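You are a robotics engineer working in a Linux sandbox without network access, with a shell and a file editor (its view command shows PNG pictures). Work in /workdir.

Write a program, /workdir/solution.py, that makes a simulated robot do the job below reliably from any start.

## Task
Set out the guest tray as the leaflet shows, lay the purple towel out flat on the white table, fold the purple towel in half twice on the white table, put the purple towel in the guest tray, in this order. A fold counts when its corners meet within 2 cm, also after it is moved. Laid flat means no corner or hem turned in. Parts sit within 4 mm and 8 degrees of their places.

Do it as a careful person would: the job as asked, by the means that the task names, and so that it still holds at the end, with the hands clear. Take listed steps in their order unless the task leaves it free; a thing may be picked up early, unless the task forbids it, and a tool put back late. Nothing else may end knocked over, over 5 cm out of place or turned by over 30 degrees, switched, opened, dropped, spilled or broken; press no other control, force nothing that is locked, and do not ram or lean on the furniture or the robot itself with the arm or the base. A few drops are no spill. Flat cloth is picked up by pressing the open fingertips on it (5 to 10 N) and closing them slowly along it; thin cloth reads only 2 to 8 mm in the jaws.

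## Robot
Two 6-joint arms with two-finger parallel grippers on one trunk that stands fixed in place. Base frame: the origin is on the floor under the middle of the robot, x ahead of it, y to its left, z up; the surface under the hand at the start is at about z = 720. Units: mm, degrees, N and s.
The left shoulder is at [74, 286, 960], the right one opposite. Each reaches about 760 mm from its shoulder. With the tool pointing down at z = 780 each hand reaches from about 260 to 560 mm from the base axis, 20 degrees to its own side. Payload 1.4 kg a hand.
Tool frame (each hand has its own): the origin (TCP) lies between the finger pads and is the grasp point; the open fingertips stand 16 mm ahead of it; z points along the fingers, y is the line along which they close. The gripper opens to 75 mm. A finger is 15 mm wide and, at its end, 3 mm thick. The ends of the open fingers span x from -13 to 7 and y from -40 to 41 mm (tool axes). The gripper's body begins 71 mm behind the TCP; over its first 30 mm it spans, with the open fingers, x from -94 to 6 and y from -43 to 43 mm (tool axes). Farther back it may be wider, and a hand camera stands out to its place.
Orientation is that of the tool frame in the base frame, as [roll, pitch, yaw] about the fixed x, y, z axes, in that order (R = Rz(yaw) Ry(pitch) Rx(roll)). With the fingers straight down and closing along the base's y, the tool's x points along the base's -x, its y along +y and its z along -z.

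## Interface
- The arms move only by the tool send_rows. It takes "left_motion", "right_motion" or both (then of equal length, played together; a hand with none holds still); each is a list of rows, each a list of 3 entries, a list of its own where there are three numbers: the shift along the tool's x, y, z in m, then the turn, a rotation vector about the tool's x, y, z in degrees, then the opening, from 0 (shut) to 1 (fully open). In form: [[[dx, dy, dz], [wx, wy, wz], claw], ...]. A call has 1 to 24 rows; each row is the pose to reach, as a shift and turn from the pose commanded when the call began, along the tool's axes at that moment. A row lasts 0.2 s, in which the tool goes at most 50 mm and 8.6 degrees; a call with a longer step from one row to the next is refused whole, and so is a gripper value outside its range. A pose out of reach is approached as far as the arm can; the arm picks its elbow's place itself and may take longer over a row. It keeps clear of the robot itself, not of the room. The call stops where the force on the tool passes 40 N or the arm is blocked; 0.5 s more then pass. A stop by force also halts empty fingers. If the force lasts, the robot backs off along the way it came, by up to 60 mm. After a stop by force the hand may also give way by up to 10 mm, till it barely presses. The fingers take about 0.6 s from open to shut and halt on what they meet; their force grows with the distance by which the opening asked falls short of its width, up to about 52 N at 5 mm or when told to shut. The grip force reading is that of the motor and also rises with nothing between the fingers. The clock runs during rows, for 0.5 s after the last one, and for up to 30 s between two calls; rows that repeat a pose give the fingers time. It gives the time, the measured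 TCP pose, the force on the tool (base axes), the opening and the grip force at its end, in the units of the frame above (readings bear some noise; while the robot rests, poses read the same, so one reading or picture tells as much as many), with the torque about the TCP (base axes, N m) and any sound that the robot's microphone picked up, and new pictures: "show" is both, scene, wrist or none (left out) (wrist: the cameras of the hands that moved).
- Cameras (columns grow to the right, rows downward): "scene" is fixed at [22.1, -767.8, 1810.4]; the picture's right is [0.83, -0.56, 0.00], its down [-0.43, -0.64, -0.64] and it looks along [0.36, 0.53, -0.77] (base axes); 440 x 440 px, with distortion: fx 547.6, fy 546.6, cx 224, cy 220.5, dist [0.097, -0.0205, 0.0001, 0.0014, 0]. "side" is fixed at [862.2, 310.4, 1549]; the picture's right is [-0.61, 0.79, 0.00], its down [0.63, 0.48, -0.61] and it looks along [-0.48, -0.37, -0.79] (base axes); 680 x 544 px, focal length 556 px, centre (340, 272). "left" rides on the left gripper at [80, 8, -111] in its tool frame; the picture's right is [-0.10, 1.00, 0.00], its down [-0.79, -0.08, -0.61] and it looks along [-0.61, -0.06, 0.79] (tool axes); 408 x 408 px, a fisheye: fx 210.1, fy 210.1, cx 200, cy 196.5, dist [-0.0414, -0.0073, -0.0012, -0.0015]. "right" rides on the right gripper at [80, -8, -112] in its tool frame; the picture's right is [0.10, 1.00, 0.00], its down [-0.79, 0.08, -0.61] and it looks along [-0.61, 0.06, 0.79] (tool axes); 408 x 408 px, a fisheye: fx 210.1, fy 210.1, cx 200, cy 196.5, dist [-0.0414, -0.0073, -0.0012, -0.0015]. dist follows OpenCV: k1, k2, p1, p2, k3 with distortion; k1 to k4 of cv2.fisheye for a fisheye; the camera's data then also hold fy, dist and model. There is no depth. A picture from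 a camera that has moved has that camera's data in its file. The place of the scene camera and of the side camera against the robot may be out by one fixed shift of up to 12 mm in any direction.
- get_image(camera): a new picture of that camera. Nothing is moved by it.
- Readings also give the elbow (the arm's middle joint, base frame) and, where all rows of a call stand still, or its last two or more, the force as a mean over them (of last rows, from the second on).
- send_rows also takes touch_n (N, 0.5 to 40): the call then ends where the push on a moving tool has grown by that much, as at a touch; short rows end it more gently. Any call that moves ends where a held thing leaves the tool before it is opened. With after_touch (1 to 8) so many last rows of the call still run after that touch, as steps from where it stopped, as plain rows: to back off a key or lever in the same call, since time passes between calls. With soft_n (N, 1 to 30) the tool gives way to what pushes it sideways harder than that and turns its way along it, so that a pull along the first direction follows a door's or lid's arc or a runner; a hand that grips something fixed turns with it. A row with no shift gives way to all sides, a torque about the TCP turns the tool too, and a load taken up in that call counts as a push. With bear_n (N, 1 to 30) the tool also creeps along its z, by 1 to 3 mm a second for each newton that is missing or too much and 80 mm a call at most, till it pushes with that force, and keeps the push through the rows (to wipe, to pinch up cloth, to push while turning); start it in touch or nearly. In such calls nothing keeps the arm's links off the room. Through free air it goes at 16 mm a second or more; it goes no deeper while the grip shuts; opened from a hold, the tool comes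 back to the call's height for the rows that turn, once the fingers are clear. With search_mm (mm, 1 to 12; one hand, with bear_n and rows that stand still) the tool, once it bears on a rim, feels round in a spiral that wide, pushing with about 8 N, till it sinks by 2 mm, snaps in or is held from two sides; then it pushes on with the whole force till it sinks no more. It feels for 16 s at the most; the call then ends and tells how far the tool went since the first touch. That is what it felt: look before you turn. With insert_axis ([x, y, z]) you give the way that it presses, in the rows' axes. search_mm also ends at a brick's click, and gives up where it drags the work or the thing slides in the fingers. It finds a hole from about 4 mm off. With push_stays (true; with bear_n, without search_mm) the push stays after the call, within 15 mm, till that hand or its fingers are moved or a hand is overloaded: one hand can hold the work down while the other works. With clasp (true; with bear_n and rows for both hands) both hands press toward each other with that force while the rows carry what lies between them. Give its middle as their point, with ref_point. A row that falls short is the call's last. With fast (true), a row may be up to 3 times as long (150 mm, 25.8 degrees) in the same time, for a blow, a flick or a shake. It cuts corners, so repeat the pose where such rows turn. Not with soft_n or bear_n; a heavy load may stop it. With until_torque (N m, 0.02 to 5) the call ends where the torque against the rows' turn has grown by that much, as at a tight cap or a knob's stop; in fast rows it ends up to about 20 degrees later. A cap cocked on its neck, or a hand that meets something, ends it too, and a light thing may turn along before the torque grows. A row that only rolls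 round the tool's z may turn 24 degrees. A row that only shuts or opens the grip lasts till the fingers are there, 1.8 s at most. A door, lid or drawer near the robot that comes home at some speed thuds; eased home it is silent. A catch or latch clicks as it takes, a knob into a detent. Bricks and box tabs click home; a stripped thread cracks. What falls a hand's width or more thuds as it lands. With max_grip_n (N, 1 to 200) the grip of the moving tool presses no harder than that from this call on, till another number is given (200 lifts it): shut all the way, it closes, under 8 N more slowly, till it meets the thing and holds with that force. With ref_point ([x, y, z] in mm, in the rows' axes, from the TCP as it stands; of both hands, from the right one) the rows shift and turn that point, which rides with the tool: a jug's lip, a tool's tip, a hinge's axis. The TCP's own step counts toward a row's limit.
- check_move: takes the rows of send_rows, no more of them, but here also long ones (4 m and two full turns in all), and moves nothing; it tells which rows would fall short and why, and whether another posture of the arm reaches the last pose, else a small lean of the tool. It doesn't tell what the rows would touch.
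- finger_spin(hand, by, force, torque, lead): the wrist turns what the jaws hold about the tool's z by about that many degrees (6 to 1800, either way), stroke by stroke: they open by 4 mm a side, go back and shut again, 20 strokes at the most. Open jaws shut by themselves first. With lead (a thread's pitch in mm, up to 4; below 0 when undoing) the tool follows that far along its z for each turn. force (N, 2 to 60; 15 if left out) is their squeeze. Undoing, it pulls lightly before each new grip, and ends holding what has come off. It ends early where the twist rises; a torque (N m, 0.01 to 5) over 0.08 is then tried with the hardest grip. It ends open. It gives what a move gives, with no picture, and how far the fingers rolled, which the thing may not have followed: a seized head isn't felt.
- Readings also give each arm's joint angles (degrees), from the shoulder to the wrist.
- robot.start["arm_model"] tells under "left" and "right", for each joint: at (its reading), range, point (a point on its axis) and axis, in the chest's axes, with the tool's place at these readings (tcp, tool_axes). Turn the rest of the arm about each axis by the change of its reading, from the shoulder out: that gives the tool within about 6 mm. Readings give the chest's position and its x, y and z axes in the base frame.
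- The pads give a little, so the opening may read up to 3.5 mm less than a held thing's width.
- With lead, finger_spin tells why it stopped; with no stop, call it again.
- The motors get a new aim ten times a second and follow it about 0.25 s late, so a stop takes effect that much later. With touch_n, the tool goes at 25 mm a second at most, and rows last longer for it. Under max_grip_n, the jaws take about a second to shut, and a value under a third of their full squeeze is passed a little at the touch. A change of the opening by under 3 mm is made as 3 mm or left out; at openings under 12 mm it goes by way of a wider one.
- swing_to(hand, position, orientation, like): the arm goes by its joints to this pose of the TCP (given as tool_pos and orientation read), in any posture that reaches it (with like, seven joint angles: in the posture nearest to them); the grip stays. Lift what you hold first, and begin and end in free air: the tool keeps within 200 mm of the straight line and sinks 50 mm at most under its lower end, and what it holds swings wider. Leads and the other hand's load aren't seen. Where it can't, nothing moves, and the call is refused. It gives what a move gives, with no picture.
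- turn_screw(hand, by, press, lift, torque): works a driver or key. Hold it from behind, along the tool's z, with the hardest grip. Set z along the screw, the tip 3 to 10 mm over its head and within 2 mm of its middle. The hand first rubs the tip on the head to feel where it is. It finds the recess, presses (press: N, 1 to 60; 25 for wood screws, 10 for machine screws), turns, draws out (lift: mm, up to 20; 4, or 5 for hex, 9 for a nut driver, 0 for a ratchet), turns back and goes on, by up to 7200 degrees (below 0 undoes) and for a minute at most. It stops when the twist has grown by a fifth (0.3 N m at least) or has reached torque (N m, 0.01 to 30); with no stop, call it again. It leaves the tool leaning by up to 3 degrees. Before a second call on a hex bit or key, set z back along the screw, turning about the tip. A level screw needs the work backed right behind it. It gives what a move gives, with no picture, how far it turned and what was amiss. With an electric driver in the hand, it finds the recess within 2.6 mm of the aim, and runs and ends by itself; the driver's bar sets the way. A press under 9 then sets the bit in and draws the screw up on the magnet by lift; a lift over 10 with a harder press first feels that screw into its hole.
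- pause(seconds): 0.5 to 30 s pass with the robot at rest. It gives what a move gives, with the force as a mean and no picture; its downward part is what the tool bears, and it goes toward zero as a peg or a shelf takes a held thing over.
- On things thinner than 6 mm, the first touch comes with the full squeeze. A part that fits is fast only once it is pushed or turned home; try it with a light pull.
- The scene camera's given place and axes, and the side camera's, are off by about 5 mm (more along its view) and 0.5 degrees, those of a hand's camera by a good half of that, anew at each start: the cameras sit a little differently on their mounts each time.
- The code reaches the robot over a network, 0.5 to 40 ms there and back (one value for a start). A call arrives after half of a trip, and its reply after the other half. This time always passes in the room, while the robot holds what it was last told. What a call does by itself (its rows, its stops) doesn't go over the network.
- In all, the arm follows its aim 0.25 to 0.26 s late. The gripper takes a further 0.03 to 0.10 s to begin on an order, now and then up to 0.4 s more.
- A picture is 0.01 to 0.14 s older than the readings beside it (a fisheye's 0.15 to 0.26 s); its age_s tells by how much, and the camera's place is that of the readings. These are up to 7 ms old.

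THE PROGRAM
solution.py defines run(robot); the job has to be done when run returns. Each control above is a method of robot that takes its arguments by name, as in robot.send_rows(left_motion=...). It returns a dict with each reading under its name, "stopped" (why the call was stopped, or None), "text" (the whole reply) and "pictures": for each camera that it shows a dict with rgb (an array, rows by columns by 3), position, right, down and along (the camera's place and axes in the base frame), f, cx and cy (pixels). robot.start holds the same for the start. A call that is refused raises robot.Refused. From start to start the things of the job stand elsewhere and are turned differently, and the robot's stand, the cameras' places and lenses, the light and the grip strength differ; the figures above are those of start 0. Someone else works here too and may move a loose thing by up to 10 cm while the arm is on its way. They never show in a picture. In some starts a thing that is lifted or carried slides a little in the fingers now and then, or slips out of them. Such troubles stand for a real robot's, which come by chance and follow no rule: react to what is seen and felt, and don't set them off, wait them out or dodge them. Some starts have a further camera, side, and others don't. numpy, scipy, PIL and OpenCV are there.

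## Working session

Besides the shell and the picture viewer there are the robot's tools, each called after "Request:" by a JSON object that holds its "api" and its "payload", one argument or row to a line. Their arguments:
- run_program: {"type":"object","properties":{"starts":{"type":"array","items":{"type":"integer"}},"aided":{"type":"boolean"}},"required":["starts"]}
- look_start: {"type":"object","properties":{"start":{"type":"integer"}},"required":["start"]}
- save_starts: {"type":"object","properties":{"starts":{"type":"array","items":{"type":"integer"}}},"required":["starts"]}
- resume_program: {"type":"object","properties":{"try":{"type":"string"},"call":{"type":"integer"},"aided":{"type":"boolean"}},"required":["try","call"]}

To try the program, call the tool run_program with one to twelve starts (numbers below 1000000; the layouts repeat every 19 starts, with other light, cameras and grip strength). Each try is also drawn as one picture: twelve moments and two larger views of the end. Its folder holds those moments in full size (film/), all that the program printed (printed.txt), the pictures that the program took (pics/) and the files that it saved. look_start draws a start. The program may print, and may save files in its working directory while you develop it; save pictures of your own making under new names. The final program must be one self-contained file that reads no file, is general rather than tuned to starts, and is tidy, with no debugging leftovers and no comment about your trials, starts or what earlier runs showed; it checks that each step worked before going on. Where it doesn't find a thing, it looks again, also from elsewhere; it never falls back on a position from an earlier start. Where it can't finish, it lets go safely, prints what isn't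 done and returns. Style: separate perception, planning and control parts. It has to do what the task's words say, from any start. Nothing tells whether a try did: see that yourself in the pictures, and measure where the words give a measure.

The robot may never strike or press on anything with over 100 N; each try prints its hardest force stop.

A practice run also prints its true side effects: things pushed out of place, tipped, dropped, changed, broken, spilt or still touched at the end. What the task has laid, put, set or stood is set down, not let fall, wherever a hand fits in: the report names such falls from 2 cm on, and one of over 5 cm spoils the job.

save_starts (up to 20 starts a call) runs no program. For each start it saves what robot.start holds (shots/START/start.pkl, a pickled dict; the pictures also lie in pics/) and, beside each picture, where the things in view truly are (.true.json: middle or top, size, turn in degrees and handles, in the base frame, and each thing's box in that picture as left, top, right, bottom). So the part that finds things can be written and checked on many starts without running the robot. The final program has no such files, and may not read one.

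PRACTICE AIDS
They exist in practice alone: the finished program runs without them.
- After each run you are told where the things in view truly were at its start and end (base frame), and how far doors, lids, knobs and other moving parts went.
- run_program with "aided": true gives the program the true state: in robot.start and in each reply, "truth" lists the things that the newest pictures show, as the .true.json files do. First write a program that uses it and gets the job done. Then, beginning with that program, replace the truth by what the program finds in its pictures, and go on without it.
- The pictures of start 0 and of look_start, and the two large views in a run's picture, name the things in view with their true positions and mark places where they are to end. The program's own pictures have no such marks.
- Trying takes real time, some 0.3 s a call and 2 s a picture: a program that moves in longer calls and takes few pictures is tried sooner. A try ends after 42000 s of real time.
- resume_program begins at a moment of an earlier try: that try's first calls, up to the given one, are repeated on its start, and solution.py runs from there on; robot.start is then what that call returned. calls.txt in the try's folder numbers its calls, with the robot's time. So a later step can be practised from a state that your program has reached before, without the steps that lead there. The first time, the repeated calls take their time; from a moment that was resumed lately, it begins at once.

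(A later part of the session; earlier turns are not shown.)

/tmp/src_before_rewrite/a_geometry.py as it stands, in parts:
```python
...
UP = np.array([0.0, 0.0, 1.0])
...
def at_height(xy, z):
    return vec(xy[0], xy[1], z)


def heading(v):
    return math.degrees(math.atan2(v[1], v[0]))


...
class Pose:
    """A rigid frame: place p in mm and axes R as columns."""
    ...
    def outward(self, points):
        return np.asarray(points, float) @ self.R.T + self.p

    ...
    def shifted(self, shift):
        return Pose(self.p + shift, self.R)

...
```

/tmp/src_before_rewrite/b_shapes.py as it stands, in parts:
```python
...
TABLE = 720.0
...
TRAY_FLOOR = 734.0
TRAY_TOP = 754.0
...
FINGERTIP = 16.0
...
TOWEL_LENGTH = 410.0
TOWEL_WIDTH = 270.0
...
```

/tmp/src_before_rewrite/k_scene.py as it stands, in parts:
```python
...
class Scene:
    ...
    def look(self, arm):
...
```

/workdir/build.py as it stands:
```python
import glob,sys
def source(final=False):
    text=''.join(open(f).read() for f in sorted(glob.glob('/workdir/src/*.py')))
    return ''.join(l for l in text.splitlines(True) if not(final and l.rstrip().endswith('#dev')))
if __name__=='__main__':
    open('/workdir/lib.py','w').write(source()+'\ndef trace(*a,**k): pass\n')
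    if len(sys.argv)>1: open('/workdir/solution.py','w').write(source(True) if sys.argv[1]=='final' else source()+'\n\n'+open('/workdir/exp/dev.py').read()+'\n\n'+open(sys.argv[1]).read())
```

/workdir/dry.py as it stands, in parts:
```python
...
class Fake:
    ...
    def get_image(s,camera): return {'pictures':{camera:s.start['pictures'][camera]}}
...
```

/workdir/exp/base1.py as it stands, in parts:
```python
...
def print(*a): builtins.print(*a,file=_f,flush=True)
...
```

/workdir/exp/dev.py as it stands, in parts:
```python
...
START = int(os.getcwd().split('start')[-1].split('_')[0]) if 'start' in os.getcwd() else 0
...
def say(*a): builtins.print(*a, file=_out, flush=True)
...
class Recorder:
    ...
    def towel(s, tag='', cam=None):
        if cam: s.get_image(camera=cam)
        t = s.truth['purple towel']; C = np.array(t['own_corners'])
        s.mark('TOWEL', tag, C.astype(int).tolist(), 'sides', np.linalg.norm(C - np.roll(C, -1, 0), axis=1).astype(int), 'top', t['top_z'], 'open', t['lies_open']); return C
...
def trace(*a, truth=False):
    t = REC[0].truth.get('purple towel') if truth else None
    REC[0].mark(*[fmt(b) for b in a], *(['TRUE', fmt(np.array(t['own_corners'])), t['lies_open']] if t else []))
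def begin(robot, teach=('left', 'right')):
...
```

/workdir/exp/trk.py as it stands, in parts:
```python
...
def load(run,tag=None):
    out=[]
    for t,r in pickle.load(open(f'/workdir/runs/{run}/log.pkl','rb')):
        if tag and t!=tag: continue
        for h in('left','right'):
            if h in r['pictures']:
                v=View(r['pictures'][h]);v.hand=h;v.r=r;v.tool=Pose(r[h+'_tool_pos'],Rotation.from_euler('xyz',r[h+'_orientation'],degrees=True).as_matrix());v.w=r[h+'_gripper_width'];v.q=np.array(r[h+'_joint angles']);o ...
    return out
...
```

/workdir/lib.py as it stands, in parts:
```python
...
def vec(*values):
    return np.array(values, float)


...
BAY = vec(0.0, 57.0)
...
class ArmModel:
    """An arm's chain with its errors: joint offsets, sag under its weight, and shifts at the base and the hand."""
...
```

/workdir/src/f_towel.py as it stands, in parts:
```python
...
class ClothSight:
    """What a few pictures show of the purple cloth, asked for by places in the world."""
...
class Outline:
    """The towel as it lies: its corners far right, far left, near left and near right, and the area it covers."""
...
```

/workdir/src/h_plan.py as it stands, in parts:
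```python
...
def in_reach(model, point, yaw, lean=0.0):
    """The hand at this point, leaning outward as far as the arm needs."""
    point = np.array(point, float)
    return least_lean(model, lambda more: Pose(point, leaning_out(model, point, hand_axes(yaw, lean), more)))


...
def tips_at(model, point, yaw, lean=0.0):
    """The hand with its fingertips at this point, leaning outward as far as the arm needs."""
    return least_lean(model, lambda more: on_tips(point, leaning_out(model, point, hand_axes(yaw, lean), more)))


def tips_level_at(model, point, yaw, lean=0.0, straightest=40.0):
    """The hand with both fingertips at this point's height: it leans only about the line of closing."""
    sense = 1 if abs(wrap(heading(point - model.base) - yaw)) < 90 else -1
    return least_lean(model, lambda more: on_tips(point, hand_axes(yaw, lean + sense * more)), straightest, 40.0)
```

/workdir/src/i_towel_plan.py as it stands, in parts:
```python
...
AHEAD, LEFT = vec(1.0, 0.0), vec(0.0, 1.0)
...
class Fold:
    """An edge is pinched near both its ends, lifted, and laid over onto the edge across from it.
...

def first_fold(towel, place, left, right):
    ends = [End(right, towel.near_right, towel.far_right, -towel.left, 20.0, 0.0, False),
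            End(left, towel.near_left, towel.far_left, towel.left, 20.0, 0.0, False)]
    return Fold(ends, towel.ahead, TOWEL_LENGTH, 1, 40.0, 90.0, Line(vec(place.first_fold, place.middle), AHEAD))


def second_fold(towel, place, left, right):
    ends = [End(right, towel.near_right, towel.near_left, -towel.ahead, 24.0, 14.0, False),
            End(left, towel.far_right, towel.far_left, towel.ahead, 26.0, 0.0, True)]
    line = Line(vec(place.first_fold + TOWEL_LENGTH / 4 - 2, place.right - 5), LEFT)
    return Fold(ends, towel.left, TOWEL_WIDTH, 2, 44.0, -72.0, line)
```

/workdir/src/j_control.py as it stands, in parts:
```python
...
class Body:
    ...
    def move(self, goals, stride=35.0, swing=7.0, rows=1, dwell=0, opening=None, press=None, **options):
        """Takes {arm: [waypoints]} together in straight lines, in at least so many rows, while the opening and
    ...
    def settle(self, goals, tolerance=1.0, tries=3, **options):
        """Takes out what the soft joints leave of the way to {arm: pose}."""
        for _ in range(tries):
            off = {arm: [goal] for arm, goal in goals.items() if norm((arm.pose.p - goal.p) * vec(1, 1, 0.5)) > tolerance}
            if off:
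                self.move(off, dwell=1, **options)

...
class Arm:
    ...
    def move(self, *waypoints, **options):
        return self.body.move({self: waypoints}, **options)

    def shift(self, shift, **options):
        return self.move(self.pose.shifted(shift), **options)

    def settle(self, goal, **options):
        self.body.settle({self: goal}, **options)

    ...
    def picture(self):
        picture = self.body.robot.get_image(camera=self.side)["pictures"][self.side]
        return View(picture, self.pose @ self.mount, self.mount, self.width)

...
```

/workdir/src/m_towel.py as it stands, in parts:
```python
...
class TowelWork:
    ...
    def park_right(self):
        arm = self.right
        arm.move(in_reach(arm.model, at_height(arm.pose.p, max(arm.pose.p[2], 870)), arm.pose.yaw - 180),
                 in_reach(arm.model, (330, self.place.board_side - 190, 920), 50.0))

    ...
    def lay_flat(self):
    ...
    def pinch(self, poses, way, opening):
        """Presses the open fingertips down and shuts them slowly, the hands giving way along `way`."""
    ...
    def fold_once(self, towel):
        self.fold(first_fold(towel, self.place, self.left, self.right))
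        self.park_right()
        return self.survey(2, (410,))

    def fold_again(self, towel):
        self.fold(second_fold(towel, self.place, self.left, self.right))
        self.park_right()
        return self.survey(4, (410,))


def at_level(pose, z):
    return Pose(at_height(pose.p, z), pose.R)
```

```bash
cd /workdir && cat src/c_camera.py src/d_tray.py && cat dry.py dbg.py pics.py
```

```text
# =============================================================================
# Perception: pictures and edges
# =============================================================================

WHITE = 170.0


def sample(image, pixels):
    """Bilinear values of an image at an array of (column, row) pairs."""
    flat = pixels.reshape(-1, 2).astype(np.float32)
    padded = np.zeros((-(-len(flat) // 512) * 512 or 512, 2), np.float32)
    padded[:len(flat)] = flat
    values = cv2.remap(image, padded.reshape(-1, 512, 2), None, cv2.INTER_LINEAR, borderMode=cv2.BORDER_REPLICATE)
    return values.reshape((-1,) + image.shape[2:])[:len(flat)].reshape(pixels.shape[:-1] + image.shape[2:])


def camera_pose(picture):
    left, _, right = np.linalg.svd(np.array([picture["right"], picture["down"], picture["along"]], float).T)
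    return Pose(picture["position"], left @ right)


class View:
    """A picture of a hand's fisheye camera, white-balanced on the table, with where it was taken from."""

    def __init__(self, picture, camera, mount, opening):
        self.focal = vec(picture["f"], picture.get("fy", picture["f"]))
        self.centre = vec(picture["cx"], picture["cy"])
        self.bend = np.array(picture["dist"], float)
        self.camera, self.mount, self.opening = camera, mount, opening
        raw = np.asarray(picture["rgb"], np.float32)
        self.hidden = self._behind_gripper(raw.shape[:2])
        self.rgb = raw * (WHITE / self._table_colour(raw))
        self.grey = self.rgb.mean(axis=2)
        hsv = cv2.cvtColor(cv2.GaussianBlur(self.rgb, (0, 0), 0.8), cv2.COLOR_RGB2HSV)
        self.hue, self.saturation, self.value = cv2.split(hsv)

    @property
    def hand(self):
        return self.camera @ self.mount.inverse()

    def _distorted(self, angle):
        square = np.minimum(angle * angle, 2.0)
        return 1 + square * np.polyval(self.bend[::-1], square)

    def project(self, points, camera=None):
        local = (camera or self.camera).inward(points)
        off_axis = np.hypot(local[..., 0], local[..., 1]) + 1e-9
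        angle = np.arctan2(off_axis, local[..., 2])
        return local[..., :2] * (angle * self._distorted(angle) / off_axis)[..., None] * self.focal + self.centre

    def sight(self, pixels):
        """World directions in which these pixels look."""
        flat = (np.asarray(pixels, float) - self.centre) / self.focal
        radius = np.linalg.norm(flat, axis=-1) + 1e-9
        angle = radius
        for _ in range(8):
            angle = radius / self._distorted(angle)
        local = np.concatenate([flat * (np.sin(angle) / radius)[..., None], np.cos(angle)[..., None]], axis=-1)
        return local @ self.camera.R.T

    def on_plane(self, pixels, z):
        way = self.sight(pixels)
        return self.camera.p + way * ((z - self.camera.p[2]) / np.minimum(way[..., 2], -1e-3))[..., None]

    def shows(self, pixels):
        return sample(self.hidden, pixels) < 0.1

    def coloured(self, hue, width, saturation, value=30.0):
        near = np.abs(wrap(self.hue - hue)) < width
        return (near & (self.saturation > saturation) & (self.value > value)).astype(np.float32)

    def pale(self, value=95.0):
        return ((self.saturation < 0.2) & (self.value > value)).astype(np.float32)

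    def unknown(self):
        """Pixels that show the robot itself, or nothing."""
        dark = ((self.value < 70) & (self.saturation < 0.22)).astype(np.uint8)
        return np.maximum(self.hidden, cv2.morphologyEx(dark, cv2.MORPH_OPEN, np.ones((5, 5))))

    def _behind_gripper(self, shape):
        rows, columns = np.indices(shape)
        mask = (np.hypot(columns - self.centre[0], rows - self.centre[1]) > 0.99 * self.focal[0]).astype(np.uint8)
        mask[int(self.project(vec(5.0, 0.0, -52.0), self.mount)[1]):] = 1
        for side in (1, -1):
            inner, outer, end = finger_outline(self.opening, side, FINGER_Z)
            corners = self.project(np.vstack([end, outer, inner[::-1]]), self.mount)
            cv2.fillPoly(mask, [np.round(corners).astype(np.int32)], 1)
        return cv2.dilate(mask, np.ones((5, 5)), borderValue=1).astype(np.float32)

    def _table_colour(self, raw):
        rows, columns = np.indices(raw.shape[:2])[:, ::4, ::4]
        colours = raw[::4, ::4]
        top, low = colours.max(axis=2), colours.min(axis=2)
        downward = self.sight(np.stack([columns, rows], axis=-1))[..., 2] < -0.5
        table = downward & (self.hidden[::4, ::4] == 0) & (top > 95) & (top - low < 0.25 * top)
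        return np.median(colours[table], axis=0) if table.sum() > 50 else np.full(3, WHITE, np.float32)


class Fit:
    """Fitted parameters, their information matrix, and how many of the edge points in sight agree."""

    def __init__(self, values, information, agreeing, in_sight):
        self.values, self.information = values, information
        self.agreeing = int(agreeing)
        self.share = agreeing / max(in_sight, 1)


def outward_normals(pixels, ahead):
    along = ahead - pixels
    along /= np.linalg.norm(along, axis=1)[:, None] + 1e-9
    return np.c_[along[:, 1], -along[:, 0]]


def fit_edges(edges_at, spread, reaches, start=None):
    """Moves a model till its outline lies on edges in the picture.

    edges_at(values) gives (trace, normals, in_sight, rate): trace(values) are the outline's pixels, and
    rate(spots) tells how much each spot along each normal looks like that edge. The values are expected
    within `spread` of zero; `reaches` are the search lengths in pixels, round by round.
    """
    values = np.zeros(len(spread)) if start is None else np.array(start, float)
    prior = np.diag(1.0 / np.asarray(spread, float) ** 2)
    for reach in reaches:
        trace, normals, in_sight, rate = edges_at(values)
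        pixels = trace(values)
        offsets = np.linspace(-reach, reach, 2 * min(int(4 * reach), 20) + 1)
        rating = rate(pixels[:, None] + normals[:, None] * offsets[None, :, None])
        if reach > 3:
            rating = rating * np.exp(-0.35 * (offsets / reach) ** 2)
        best = rating.argmax(axis=1)
        found = in_sight & (rating.max(axis=1) > 0) & (best > 0) & (best < len(offsets) - 1)
        slopes = np.stack([np.sum((trace(values + 0.1 * axis) - pixels) * normals, axis=1) / 0.1
                           for axis in np.eye(len(values))], axis=1)[found]
        misses = offsets[best][found]
        step = np.zeros(len(values))
        for scale in (reach, reach / 2, reach / 4, reach / 4):
            weights = 1 / (1 + ((misses - slopes @ step) / scale) ** 2) ** 2
            information = slopes.T @ (slopes * weights[:, None])
            step = np.linalg.solve(information + prior, slopes.T @ (weights * misses) - prior @ values)
        values = values + step
    return Fit(values, information, np.sum(np.abs(misses - slopes @ step) < 0.8), in_sight.sum())


def finger_outline(opening, side, heights):
    """Inner edge, outer edge and end of one finger as its own camera sees it, in the tool frame."""
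    pad, same = opening / 2, np.ones(len(heights))
    inner = np.c_[np.interp(-heights, -FINGER_Z, FINGER_BACK_X), same * side * (pad + 0.6), heights]
    outer = np.c_[same * FINGER_FRONT_X, side * (pad + np.interp(-heights, -FINGER_Z, FINGER_OUTER_Y)), heights]
    return inner, outer, (FINGER_END + vec(0, pad, 0)) * vec(1, side, 1)


def measure_mount(view, given):
    """Where the camera sits on its hand, from the outline of the open fingers; None if that isn't clear."""
    heights = np.arange(11.0, -40.0, -2.0)
    points, ahead = [], []
    for side in (1, -1):
        inner, outer, end = finger_outline(view.opening, side, heights)
        inner_ahead = finger_outline(view.opening, side, heights + 0.5 * side)[0]
        outer_ahead = finger_outline(view.opening, side, heights - 0.5 * side)[1]
        points += [inner, outer, [end] * 4]
        ahead += [inner_ahead, outer_ahead, [end + vec(0, 0.5, 0)] * 4]
    points, ahead = np.vstack(points), np.vstack(ahead)

    def edges_at(values):
        normals = outward_normals(view.project(points, given.nudged(values)), view.project(ahead, given.nudged(values)))

        def rate(spots):
            step = sample(view.grey, spots + normals[:, None]) - sample(view.grey, spots - normals[:, None])
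            finger = sample(view.value, spots - 2.5 * normals[:, None]) < 85
            return (step - 8) * finger

        return lambda v: view.project(points, given.nudged(v)), normals, np.ones(len(points), bool), rate

    fit = fit_edges(edges_at, vec(4, 4, 4, 0.3, 0.3, 0.3), (12, 8, 5, 3, 2, 2))
    return fit.values if fit.share > 0.6 else None


# =============================================================================
# Perception: the tray
# =============================================================================


def on_floor(xy, yaw=0.0, z=0.0):
    return Pose(at_height(xy, z), turn([0, 0, yaw]))


def bamboo(view):
    return view.coloured(33, 15, 0.36, 45)


def tray_ridges():
    """Points on the tops of the tray's walls and rings, with the way across and the half width there."""
    ridges = []
    x, y = TRAY_HALF - TRAY_WALL / 2
    for first, last in (((-x, -y), (-x, y)), ((x, -y), (x, y)), ((-x, -y), (x, -y)), ((-x, y), (x, y)),
                        ((-x, DIVIDER_Y), (x, DIVIDER_Y))):
        along = unit(np.subtract(last, first))
        for length in np.arange(8.0, norm(np.subtract(last, first)) - 6, 6.0):
            ridges.append([*(first + along * length), TRAY_TOP, along[1], -along[0], 0, TRAY_WALL / 2])
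    for middle, radius, top in [(ring, 17.9, 748.0) for ring in BOTTLE_RINGS] + [(JAR_RING, 26.7, 746.2)]:
        for angle in range(0, 360, 12):
            ridges.append([*(middle + direction(angle) * radius), top, *direction(angle), 0, 1.5])
    ridges = np.array(ridges)
    return ridges[:, :3], ridges[:, 3:6], ridges[:, 6]


RIDGES = tray_ridges()


def fit_tray(view, tray, spread, reaches):
    """The shift and turn of the camera that lays the tray's ridges on those in the picture."""
    points, across, half_widths = tray.outward(RIDGES[0]), RIDGES[1] @ tray.R.T, RIDGES[2]
    warmth = view.rgb[..., 0] - 0.7 * view.rgb[..., 2]
    wood = bamboo(view)

    def edges_at(values):
        camera = view.camera.nudged(values)
        pixels = view.project(points, camera)
        normals = outward_normals(pixels, view.project(points + np.cross(across, UP), camera))
        along = np.c_[-normals[:, 1], normals[:, 0]]
        scale = np.abs(np.sum((view.project(points + across, camera) - pixels) * normals, axis=1))
        half = np.maximum(half_widths * scale, 0.9)

        def rate(spots):
            def level(offset):
                return sum(sample(warmth, spots + (normals * offset[:, None] + along * k)[:, None]) for k in (-1, 0, 1)) / 3

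            flanks = [np.maximum(level(side * (half - 0.8)) - level(side * (half + 0.9)) + 3, 0) for side in (1, -1)]
            ridge = 2 * np.sqrt(flanks[0] * flanks[1]) - 11
            return np.minimum(ridge, 55) * (sample(wood, spots) > 0.3) * view.shows(spots)

        return lambda v: view.project(points, view.camera.nudged(v)), normals, view.shows(pixels), rate

    return fit_edges(edges_at, spread, reaches)


def search_tray(view, yaws=(0.0,)):
    """Rough pose of the tray: the best match of its shape in a map of what is bamboo; None if there is none."""
    cell = 6.0
    xs, ys = np.arange(0.0, 900.0, cell), np.arange(-750.0, 450.0, cell)
    grid = np.stack(np.meshgrid(xs, ys, [TRAY_TOP - 8], indexing="ij"), axis=-1)[:, :, 0]
    pixels = view.project(grid)
    evidence = (2 * sample(bamboo(view), pixels) - 1) * (1 - sample(view.unknown(), pixels))
    around = np.stack(np.meshgrid(*[np.arange(-40, 41) * cell] * 2, [0.0], indexing="ij"), axis=-1)[:, :, 0]
    best, pose = 0.3, None
    for yaw in yaws:
        outside = (np.abs(on_floor((0, 0), yaw).inward(around)[..., :2]) - TRAY_HALF).max(axis=-1)
        shape = np.where(outside < 0, 1.0, np.where(outside < 30, -1.0, 0.0)).astype(np.float32)
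        match = cv2.filter2D(evidence, -1, shape / np.abs(shape).sum(), borderType=cv2.BORDER_CONSTANT)
        i, j = np.unravel_index(match.argmax(), match.shape)
        if match[i, j] > best:
            best, pose = match[i, j], on_floor((xs[i], ys[j]), yaw)
    return pose


def match_tray_area(view, tray):
    """The camera's pose that lays the tray's area on the bamboo in the picture, good to a few pixels."""
    flat = np.stack(np.meshgrid(np.arange(-175.0, 180, 10), np.arange(-195.0, 200, 10)), axis=-1).reshape(-1, 2)
    inside = np.all(np.abs(flat) < TRAY_HALF + 2, axis=1)
    points = tray.outward(np.c_[flat, np.full(len(flat), TRAY_TOP - 4)])
    known = 1 - view.unknown()
    values = np.zeros(6)
    for blur in (8.0, 4.0, 2.0):
        wood = cv2.GaussianBlur(bamboo(view) * known, (0, 0), blur) / (cv2.GaussianBlur(known, (0, 0), blur) + 1e-3)
        seen = sample(known, view.project(points, view.camera.nudged(values))) > 0.9

        def misses(v):
            return np.r_[sample(wood, view.project(points[seen], view.camera.nudged(v))) - inside[seen],
                         v / vec(25, 25, 10, 5, 5, 5)]

        for _ in range(5):
            slopes = np.stack([(misses(values + e) - misses(values - e)) / (2 * e.sum())
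                               for e in np.diag([2, 2, 2, 0.5, 0.5, 0.5])], axis=1)
            values = values - np.linalg.solve(slopes.T @ slopes, slopes.T @ misses(values))
    return view.camera.nudged(values)
"""kinematic dry run: python dry.py start [start...]"""
import sys,os,json,glob,pickle,runpy
from lib import *
class Refused(Exception): pass
class Fake:
    Refused=Refused;fake=True
    def __init__(s,k):
        s.start=pickle.load(open(f'/workdir/shots/{k%19}/start.pkl','rb'));T={}
        for f in glob.glob(f'/workdir/shots/{k%19}/pics/*.true.json'):
            for t in json.load(open(f))['things']: T[t['name']]=t
        s.start['truth']=list(T.values());s.start['stopped']=None;s.r={k:v for k,v in s.start.items() if k!='truth'};s.m={h:ArmModel(s.start,h) for h in('left','right')}
    def send_rows(s,**kw):
        r=dict(s.r);n=0
        for h in s.m:
            rows=kw.get(h+'_motion')
            if not rows: continue
            n=len(rows);assert n<=24
            p0=read_pose(r,h);last=Pose();q=s.m[h].joints_of(r,h)
            for d,w,g in rows:
                P=Pose(np.array(d)*1000,turn(w));st=last.step_to(P);assert norm(st[:3])<50 and norm(st[3:])<8.6,st;last=P
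                qq=q;q=s.m[h].solve(p0@P,q,s.m[h].chain);assert q is not None,(h,qq,(p0@P).p,d);lim=s.m[h].limits
                if (q<lim[:,0]+2).any() or (q>lim[:,1]-2).any(): s.limit(h,q,(p0@P).p)
            P=p0@P;r[h+'_tool_pos']=P.p;r[h+'_orientation']=Rotation.from_matrix(P.R).as_euler('xyz',degrees=True);r[h+'_joint angles']=np.insert(q,2,0);r[h+'_gripper_width']=max(g*75,4.)
        r['clock']+=n*.2+.5;s.r=r;return r
    def limit(s,h,q,p):
        if s.r['clock']!=getattr(s,'lc',-1) and getattr(s,'nl',0)<3: print('   LIMIT',round(s.r['clock']),h,q.round(),p.round());s.nl=getattr(s,'nl',0)+1
        s.lc=s.r['clock']
    def pause(s,seconds): return s.r
    def get_image(s,camera): return {'pictures':{camera:s.start['pictures'][camera]}}
for k in map(int,sys.argv[1:]):
    d=f'/workdir/tmp/dry_start{k}';os.makedirs(d,exist_ok=True);os.chdir(d);print('=====',k)
    runpy.run_path('/workdir/solution.py')['run'](Fake(k))
from lib import *
import pickle,glob
from tools_mont import mont
np.set_printoptions(precision=1,suppress=True,linewidth=220)
def logs(run):
    f=open(glob.glob(f'/workdir/runs/{run}/log.pkl')[0],'rb');out=[]
    while True:
        try: out.append(pickle.load(f))
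        except Exception: return out
class Done(Exception): pass
class Replay:
    Refused=Done
    def __init__(s,run): s.log=logs(run);s.start=s.log[0][2];s.n=0
    def __getattr__(s,name):
        def call(**kw):
            s.n+=1
            if s.n>=len(s.log) or s.log[s.n][0]!=name: raise Done(f'{s.n} {name}')
            return s.log[s.n][2]
        return call
def draw(view,points=None,sc=2,col=(0,255,255),im=None,px=None):
    if im is None: im=cv2.resize(np.clip(view.rgb[...,::-1],0,255).astype(np.uint8),None,fx=sc,fy=sc,interpolation=cv2.INTER_CUBIC)
    if points is not None: px=view.project(np.array(points))
    if px is not None:
        for u in px.reshape(-1,2): cv2.circle(im,(int((u[0]+.5)*sc),int((u[1]+.5)*sc)),1,col,-1)
    return im
def views(run):
    """[(n, side, View, true corners, hand pose)] of a run that began with begin()"""
    import os
    fn=f'/workdir/tmp/v_{run}.pkl';log=logs(run)
    rp=Replay(run);body=Body(rp);scene=Scene(body);truth={}
    def tr(res):
        for t in res.get('truth',[]): truth[t['name']]=t
    tr(log[0][2])
    if os.path.exists(fn): saved=pickle.load(open(fn,'rb'))
    else:
        if truth: scene.tray=on_floor(truth['bamboo guest tray']['centre']);scene.board=scene.tray@on_floor(BOARD_MIDDLE)
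        for n,(name,kw,res) in enumerate(log[:17]):
            if name=='get_image' and kw['camera'] in('left','right'):
                rp.n=n-1;scene.sight_tray(getattr(body,kw['camera']))
            elif n and 'clock' in res and 'left_tool_pos' in res: body.take(res)
        saved={a.side:(a.model.errors,a.mount.p,a.mount.R) for a in(body.left,body.right)};pickle.dump(saved,open(fn,'wb'))
    for a in(body.left,body.right): a.model.errors=saved[a.side][0];a.mount=Pose(*saved[a.side][1:])
    out=[]
    for n,(name,kw,res) in enumerate(log):
        tr(res)
        if 'left_joint angles' in res and name!='get_image': body.take(res)
        if n>8 and name=='get_image' and kw['camera'] in('left','right'):
            a=getattr(body,kw['camera']);rp.n=n-1
            out.append((n,a.side,a.picture(),np.array(truth['purple towel']['own_corners']) if truth else None,a.pose))
    return out
def topdown(v,x0,x1,y0,y1,z=724,res=1.0):
    X,Y=np.meshgrid(np.arange(x1,x0,-res),np.arange(y1,y0,-res),indexing='ij');px=v.project(np.stack([X,Y,X*0+z],-1))
    im=np.clip(sample(v.rgb,px),0,255)*(0.3+0.7*v.shows(px))[...,None]
    return np.ascontiguousarray(im[...,::-1].astype(np.uint8)),(lambda p:(int((y1-p[1])/res),int((x1-p[0])/res)))
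import sys
from dbg import *
# pics.py run from to cams cols scale
run,a,b,cams,cols,sc=sys.argv[1],int(sys.argv[2]),int(sys.argv[3]),sys.argv[4].split(','),int(sys.argv[5]),float(sys.argv[6]);ims=[];lab=[]
for r in run.split(','):
  for n,(name,kw,res) in enumerate(logs(r)):
    for c,p in res.get('pictures',{}).items():
        if a<=n<=b and c in cams:
            im=np.asarray(p['rgb'])[...,::-1]
            im=im[:290] if c in('left','right') else cv2.resize(im,(408,int(408*im.shape[0]/im.shape[1])),interpolation=cv2.INTER_AREA)
            ims.append(np.ascontiguousarray((255*(im/255.)**.75).astype(np.uint8)));lab.append(f'{r[9:]} {n}{c[0]}')
mont(ims,'tmp/a.png',cols,sc,lab)
```

```bash
cd /workdir && python build.py && cat > tmp/lay.py <<'E'
import json,glob,pickle
from lib import *
for k in range(19):
    T={}
    for f in glob.glob(f'/workdir/shots/{k}/pics/*.true.json'):
        for t in json.load(open(f))['things']: T[t['name']]=t
    t=np.array(T['bamboo guest tray']['centre']);bay=t[:2]+BAY
    st=pickle.load(open(f'shots/{k}/start.pkl','rb'));L=ArmModel(st,'left');R=ArmModel(st,'right')
    out=[]
    for m,yaw in((L,-90),(R,90)):
      for dx in(70,0,-70):
        P=tips_at(m,vec(bay[0]+dx,bay[1],750),yaw);out.append(round(math.degrees(math.acos(-P.R[2,2]))))
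    print(k,bay.round(),out)
E
PYTHONPATH=. python tmp/lay.py
```

```text
Traceback (most recent call last):
  File "/workdir/tmp/lay.py", line 2, in <module>
    from lib import *
  File "/workdir/lib.py", line 3, in <module>
    import cv2
ModuleNotFoundError: No module named 'cv2'
```

```bash
cd /workdir && echo $PYTHONPATH; cp tmp/lay.py t22.py; python t22.py
```

```text
0 [405. -55.] [11, 0, 0, 0, 0, 0]
1 [355. -55.] [3, 0, 0, 0, 0, 0]
2 [ 355. -105.] [11, 2, 0, 0, 0, 0]
3 [ 355. -205.] [29, 21, 14, 0, 0, 0]
4 [ 355. -105.] [11, 2, 0, 0, 0, 0]
5 [ 355. -155.] [20, 11, 4, 0, 0, 0]
6 [ 355. -105.] [11, 2, 0, 0, 0, 0]
7 [355.  -5.] [0, 0, 0, 0, 0, 0]
8 [ 355. -105.] [11, 2, 0, 0, 0, 0]
9 [455.  -5.] [12, 0, 0, 11, 0, 0]
10 [ 355. -155.] [20, 11, 4, 0, 0, 0]
11 [ 355. -105.] [11, 2, 0, 0, 0, 0]
12 [ 355. -105.] [11, 2, 0, 0, 0, 0]
13 [ 355. -105.] [11, 2, 0, 0, 0, 0]
14 [ 355. -105.] [11, 2, 0, 0, 0, 0]
15 [ 405. -155.] [27, 18, 9, 0, 0, 0]
16 [355.  -5.] [0, 0, 0, 0, 0, 0]
17 [ 355. -155.] [20, 11, 4, 0, 0, 0]
18 [355.  -5.] [0, 0, 0, 0, 0, 0]
```

```bash
cd /workdir && python - <<'E'
import re
s=open('src/i_towel_plan.py').read()
s=s.replace("def first_fold(towel, place, left, right):","def first_fold(towel, place, left, right):")
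s=s.replace("return Fold(ends, towel.ahead, TOWEL_LENGTH, 1, 40.0,","return Fold(ends, towel.ahead, TOWEL_LENGTH, 1, TUNE['bite', 1],")
s=s.replace("return Fold(ends, towel.left, TOWEL_WIDTH, 2, 44.0,","return Fold(ends, towel.left, TOWEL_WIDTH, 2, TUNE['bite', 2],")
s+='''

class Carry:
    """The folded towel is pinched from above near one end, hung from there and laid into the bay along its length."""

    def __init__(self, towel, tray, model):
        self.model, self.sense = model, TUNE["sense"]
        self.opening = TUNE["opening"]
        length = towel.lengths.mean()
        self.hanging = length - self.opening - TUNE["tail"]
        self.pick_way = towel.ahead * self.sense
        self.grip = towel.middle + self.pick_way * (self.hanging + self.opening / 2 - length / 2)
        self.way = tray.R[:2, 0] * self.sense
        self.foot = tray.outward(at_height(BAY, 0))[:2] - self.way * length / 2
        self.yaw = tray.yaw - 90

    def pinch_pose(self):
        return tips_level_at(self.model, at_height(self.grip, TABLE + 8), heading(self.pick_way * self.sense) - 90)

    def pose(self, along, z):
        return tips_level_at(self.model, at_height(self.foot + self.way * along, z), self.yaw, 14.0, 25.0)

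    def way_over(self, start):
        height = TRAY_TOP + self.hanging + 35
        lifted = start.shifted(at_height(-self.pick_way * 0.6 * self.hanging, 0.7 * self.hanging))
        return [start.shifted(UP * 25), lifted, at_level(lifted, height + FINGERTIP), self.pose(-6, height)]

    def way_down(self):
        shares = ((0, 1.0), (0.35, 0.84), (0.7, 0.55), (0.92, 0.28))
        return [self.pose(along * self.hanging - 6, TRAY_FLOOR + up * self.hanging) for along, up in shares] + [
            self.pose(self.hanging, TRAY_FLOOR + 16)]


def at_level(pose, z):
    return Pose(at_height(pose.p, z), pose.R)
'''
open('src/i_towel_plan.py','w').write(s)
s=open('src/m_towel.py').read()
s=s[:s.index("\n\ndef at_level")]
s+='''
    def carry(self, towel):
        arm = self.left
        carry = Carry(towel, self.scene.tray, arm.model)
        pose = carry.pinch_pose()
        arm.move(pose.shifted(UP * 100), pose.shifted(UP * 22), opening=carry.opening, dwell=1)
        arm.settle(pose.shifted(UP * 22), tolerance=2.0, tries=1)
        self.pinch({arm: pose}, vec(0, 0), carry.opening)
        arm.move(*carry.way_over(arm.pose), stride=28, swing=6, dwell=2)
        self.scene.look(arm)
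        trace("over", arm.tip, arm.width, truth=True)  #dev
        self.body.robot.get_image(camera="right")  #dev
        arm.move(*carry.way_down(), stride=18, swing=5, dwell=1)
        arm.picture()  #dev
        trace("down", arm.tip, arm.width, arm.force, truth=True)  #dev
        if TUNE["press"]:
            arm.move(carry.pose(carry.hanging, TRAY_FLOOR + 8), rows=2, press=TUNE["press"])
        arm.shift(at_height(carry.way * (carry.opening / 2 - 6), 0), rows=8, dwell=1, opening=carry.opening)
        trace("opened", arm.tip, arm.width, arm.force)  #dev
        arm.shift(UP * 8, rows=2, press=0)
        arm.move(arm.pose.shifted(UP * 40), in_reach(arm.model, at_height(carry.foot + carry.way * 100 + LEFT * 60, 900), carry.yaw), dwell=2)
'''
open('src/m_towel.py','w').write(s)
E
cat > exp/e11.py <<'E'
TABLEV={2:(40,44,1,4),3:(40,44,1,0),7:(40,44,-1,4),9:(40,44,1,4),16:(32,44,1,0),0:(32,44,1,4),5:(32,36,-1,0),15:(32,36,1,4),1:(40,36,1,0),12:(40,36,-1,4),17:(26,44,1,4),18:(26,40,1,0)}
v=TABLEV.get(START%19,(40,44,1,4))
TUNE={("on",1):22,("on",2):22,("low",1):14,("low",2):14,"sweep":(22,15),('bite',1):v[0],('bite',2):v[1],'sense':v[2],'press':v[3],'opening':66.,'tail':10.}
def experiment(robot):
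    rec,body,scene,L,R=begin(robot)
    w=TowelWork(body,scene)
    if rec.fake:
        C=[np.array(rec.truth['purple towel']['own_corners'])[:,:2]];p=w.place
        def rect(x0,x1,y0,y1): return np.array([[x1,y0],[x1,y1],[x0,y1],[x0,y0]],float)
        seq=[C[0],rect(p.near,p.near+410,p.right,p.right+270),rect(292,497,p.right,p.right+270),rect(292,497,p.right-5,p.right+130)]
        if C[0][0,0]<p.far-40: seq.insert(1,rect(p.far-240,p.far,p.right,p.right+270))
        globals()['find_towel']=lambda *a:Outline(seq.pop(0),1)
        ClothSight.corner=ClothSight.edge=ClothSight.stripe=lambda *a:None
    say('variant',v,'yb',w.place.board_side)
    w.park_right()
    t=w.lay_flat();rec.towel('FLAT')
    t=w.fold_once(t);rec.towel('FOLD1')
    t=w.fold_again(t);rec.towel('FOLD2')
    w.carry(t);rec.towel('END','left');rec.get_image(camera='right')
E
python build.py exp/e11.py && python dry.py 2 2>&1 | cut -c1-200
```

```text
===== 2
#8 t=23 w=0 taught
variant (40, 44, 1, 4) yb 0.6999999999999886
#13 t=29 w=0 survey [[618,57],[711,312],[489,411],[426,160]] [218,243] [259,271] TRUE [[618,57,727],[711,312,723],[489,411,725],[426,160,723]] 0.54
#15 t=32 w=0 pressed [625,199,694] [1,0,0] |
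#18 t=35 w=1 drawn [644,192] [673,200] [668,198,637] [1,0,0] z 638
#24 t=42 w=1 survey [[695,55],[695,325],[455,325],[455,55]] [240,240] [270,270] TRUE [[618,57,727],[711,312,723],[489,411,725],[426,160,723]] 0.54
#26 t=45 w=1 pressed [468,191,707] [1,0,0] |
#29 t=50 w=1 drawn [477,190] [262,190] [268,188,686] [1,0,0] z 683
#35 t=56 w=1 survey [[650,55],[650,325],[240,325],[240,55]] [410,410] [270,270] TRUE [[618,57,727],[711,312,723],[489,411,725],[426,160,723]] 0.54
#35 t=56 w=1 TOWEL FLAT [[618, 57, 727], [711, 312, 723], [489, 411, 725], [426, 160, 723]] sides [271 243 258 217] top 763.0 open 0.54
#38 t=63 w=1 corner [240,55] None TRUE [[618,57,727],[711,312,723],[489,411,725],[426,160,723]] 0.54
#39 t=63 w=1 corner [240,325] None TRUE [[618,57,727],[711,312,723],[489,411,725],[426,160,723]] 0.54
#42 t=66 w=1 pressed [246,61,699] [0,-1,0] | [243,307,716] [1,0,0] |
#45 t=70 w=1 pinched [258,58,658] [0,-1,0] 4.0 | [255,305,708] [1,0,0] 4.0 |
#48 t=74 w=1 goal [495,56] None
#49 t=74 w=1 goal [497,327] None TRUE [[618,57,727],[711,312,723],[489,411,725],[426,160,723]] 0.54
#51 t=78 w=1 goal [495,56] None
#52 t=78 w=1 goal [497,327] None TRUE [[618,57,727],[711,312,723],[489,411,725],[426,160,723]] 0.54
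#52 t=78 w=1 short right loop None stripe None tip 78 18 779 w 4.0
#52 t=78 w=1 short left loop None stripe None tip 82 22 777 w 4.0
#54 t=79 w=1 goal [495,56] None
#55 t=79 w=1 goal [497,327] None TRUE [[618,57,727],[711,312,723],[489,411,725],[426,160,723]] 0.54
#55 t=79 w=1 short right loop None stripe None tip 59 20 739 w 4.0
#55 t=79 w=1 short left loop None stripe None tip 59 20 738 w 4.0
#60 t=89 w=2 survey [[497,55],[497,325],[292,325],[292,55]] [205,205] [270,270] TRUE [[618,57,727],[711,312,723],[489,411,725],[426,160,723]] 0.54
#60 t=89 w=2 TOWEL FOLD1 [[618, 57, 727], [711, 312, 723], [489, 411, 725], [426, 160, 723]] sides [271 243 258 217] top 763.0 open 0.54
#63 t=94 w=2 corner [292,55] None TRUE [[618,57,727],[711,312,723],[489,411,725],[426,160,723]] 0.54
#64 t=94 w=2 corner [497,55] None TRUE [[618,57,727],[711,312,723],[489,411,725],[426,160,723]] 0.54
#66 t=96 w=2 pressed [311,51,698] [0,-1,0] | [466,79,693] [1,0,0] |
#69 t=100 w=2 pinched [308,63,649] [0,-1,0] 4.0 | [465,98,644] [1,0,0] 4.0 |
#72 t=104 w=2 goal [289,182] None
#73 t=104 w=2 goal [496,182] None TRUE [[618,57,727],[711,312,723],[489,411,725],[426,160,723]] 0.54
#75 t=106 w=2 goal [289,182] None
#76 t=106 w=2 goal [496,182] None TRUE [[618,57,727],[711,312,723],[489,411,725],[426,160,723]] 0.54
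#76 t=106 w=2 short right loop None stripe None tip 73 23 774 w 4.0
#76 t=106 w=2 short left loop None stripe None tip 71 24 781 w 4.0
#78 t=108 w=2 goal [289,182] None
#79 t=108 w=2 goal [496,182] None TRUE [[618,57,727],[711,312,723],[489,411,725],[426,160,723]] 0.54
#79 t=108 w=2 short right loop None stripe None tip 51 24 745 w 4.0
#79 t=108 w=2 short left loop None stripe None tip 53 30 737 w 4.0
#84 t=116 w=2 survey [[497,50],[497,185],[292,185],[292,50]] [205,205] [135,135] TRUE [[618,57,727],[711,312,723],[489,411,725],[426,160,723]] 0.54
#84 t=116 w=2 TOWEL FOLD2 [[618, 57, 727], [711, 312, 723], [489, 411, 725], [426, 160, 723]] sides [271 243 258 217] top 763.0 open 0.54
#87 t=122 w=2 pressed [434,123,698] [1,0,0] |
#90 t=126 w=2 pinched [435,124,654] [1,0,0] 4.0 |
#92 t=132 w=2 over [246,-108,915] 4.0 TRUE [[618,57,727],[711,312,723],[489,411,725],[426,160,723]] 0.54
#95 t=136 w=2 down [384,-103,751] 4.0 [1,0,0] TRUE [[618,57,727],[711,312,723],[489,411,725],[426,160,723]] 0.54
#97 t=139 w=3 opened [400,-95,726] 66.0 [1,0,0]
#100 t=142 w=3 TOWEL END [[618, 57, 727], [711, 312, 723], [489, 411, 725], [426, 160, 723]] sides [271 243 258 217] top 763.0 open 0.54
```

```bash
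cd /workdir && python dry.py 3 9 16 15 7 2>&1 | grep -E "=====|LIMIT|CRASH|END" | cut -c1-150
```

```text
===== 3
#101 t=146 w=3 TOWEL END [[630, -70, 727], [698, 193, 723], [467, 269, 725], [429, 14, 723]] sides [271 243 257 217] top 763.0 open 0.54
===== 9
#89 t=128 w=3 TOWEL END [[662, 192, 727], [714, 458, 723], [479, 522, 725], [456, 265, 723]] sides [271 243 258 218] top 763.0 open 0.54
===== 16
#99 t=140 w=3 TOWEL END [[638, 160, 727], [647, 431, 723], [405, 456, 725], [424, 199, 723]] sides [271 243 257 217] top 763.0 open 0.55
===== 15
#89 t=129 w=3 TOWEL END [[658, 8, 727], [719, 272, 723], [486, 343, 725], [455, 87, 723]] sides [270 243 257 217] top 763.0 open 0.54
===== 7
#100 t=142 w=3 TOWEL END [[498, 149, 727], [612, 396, 723], [398, 512, 725], [316, 268, 723]] sides [272 243 257 217] top 763.0 open 0.54
```

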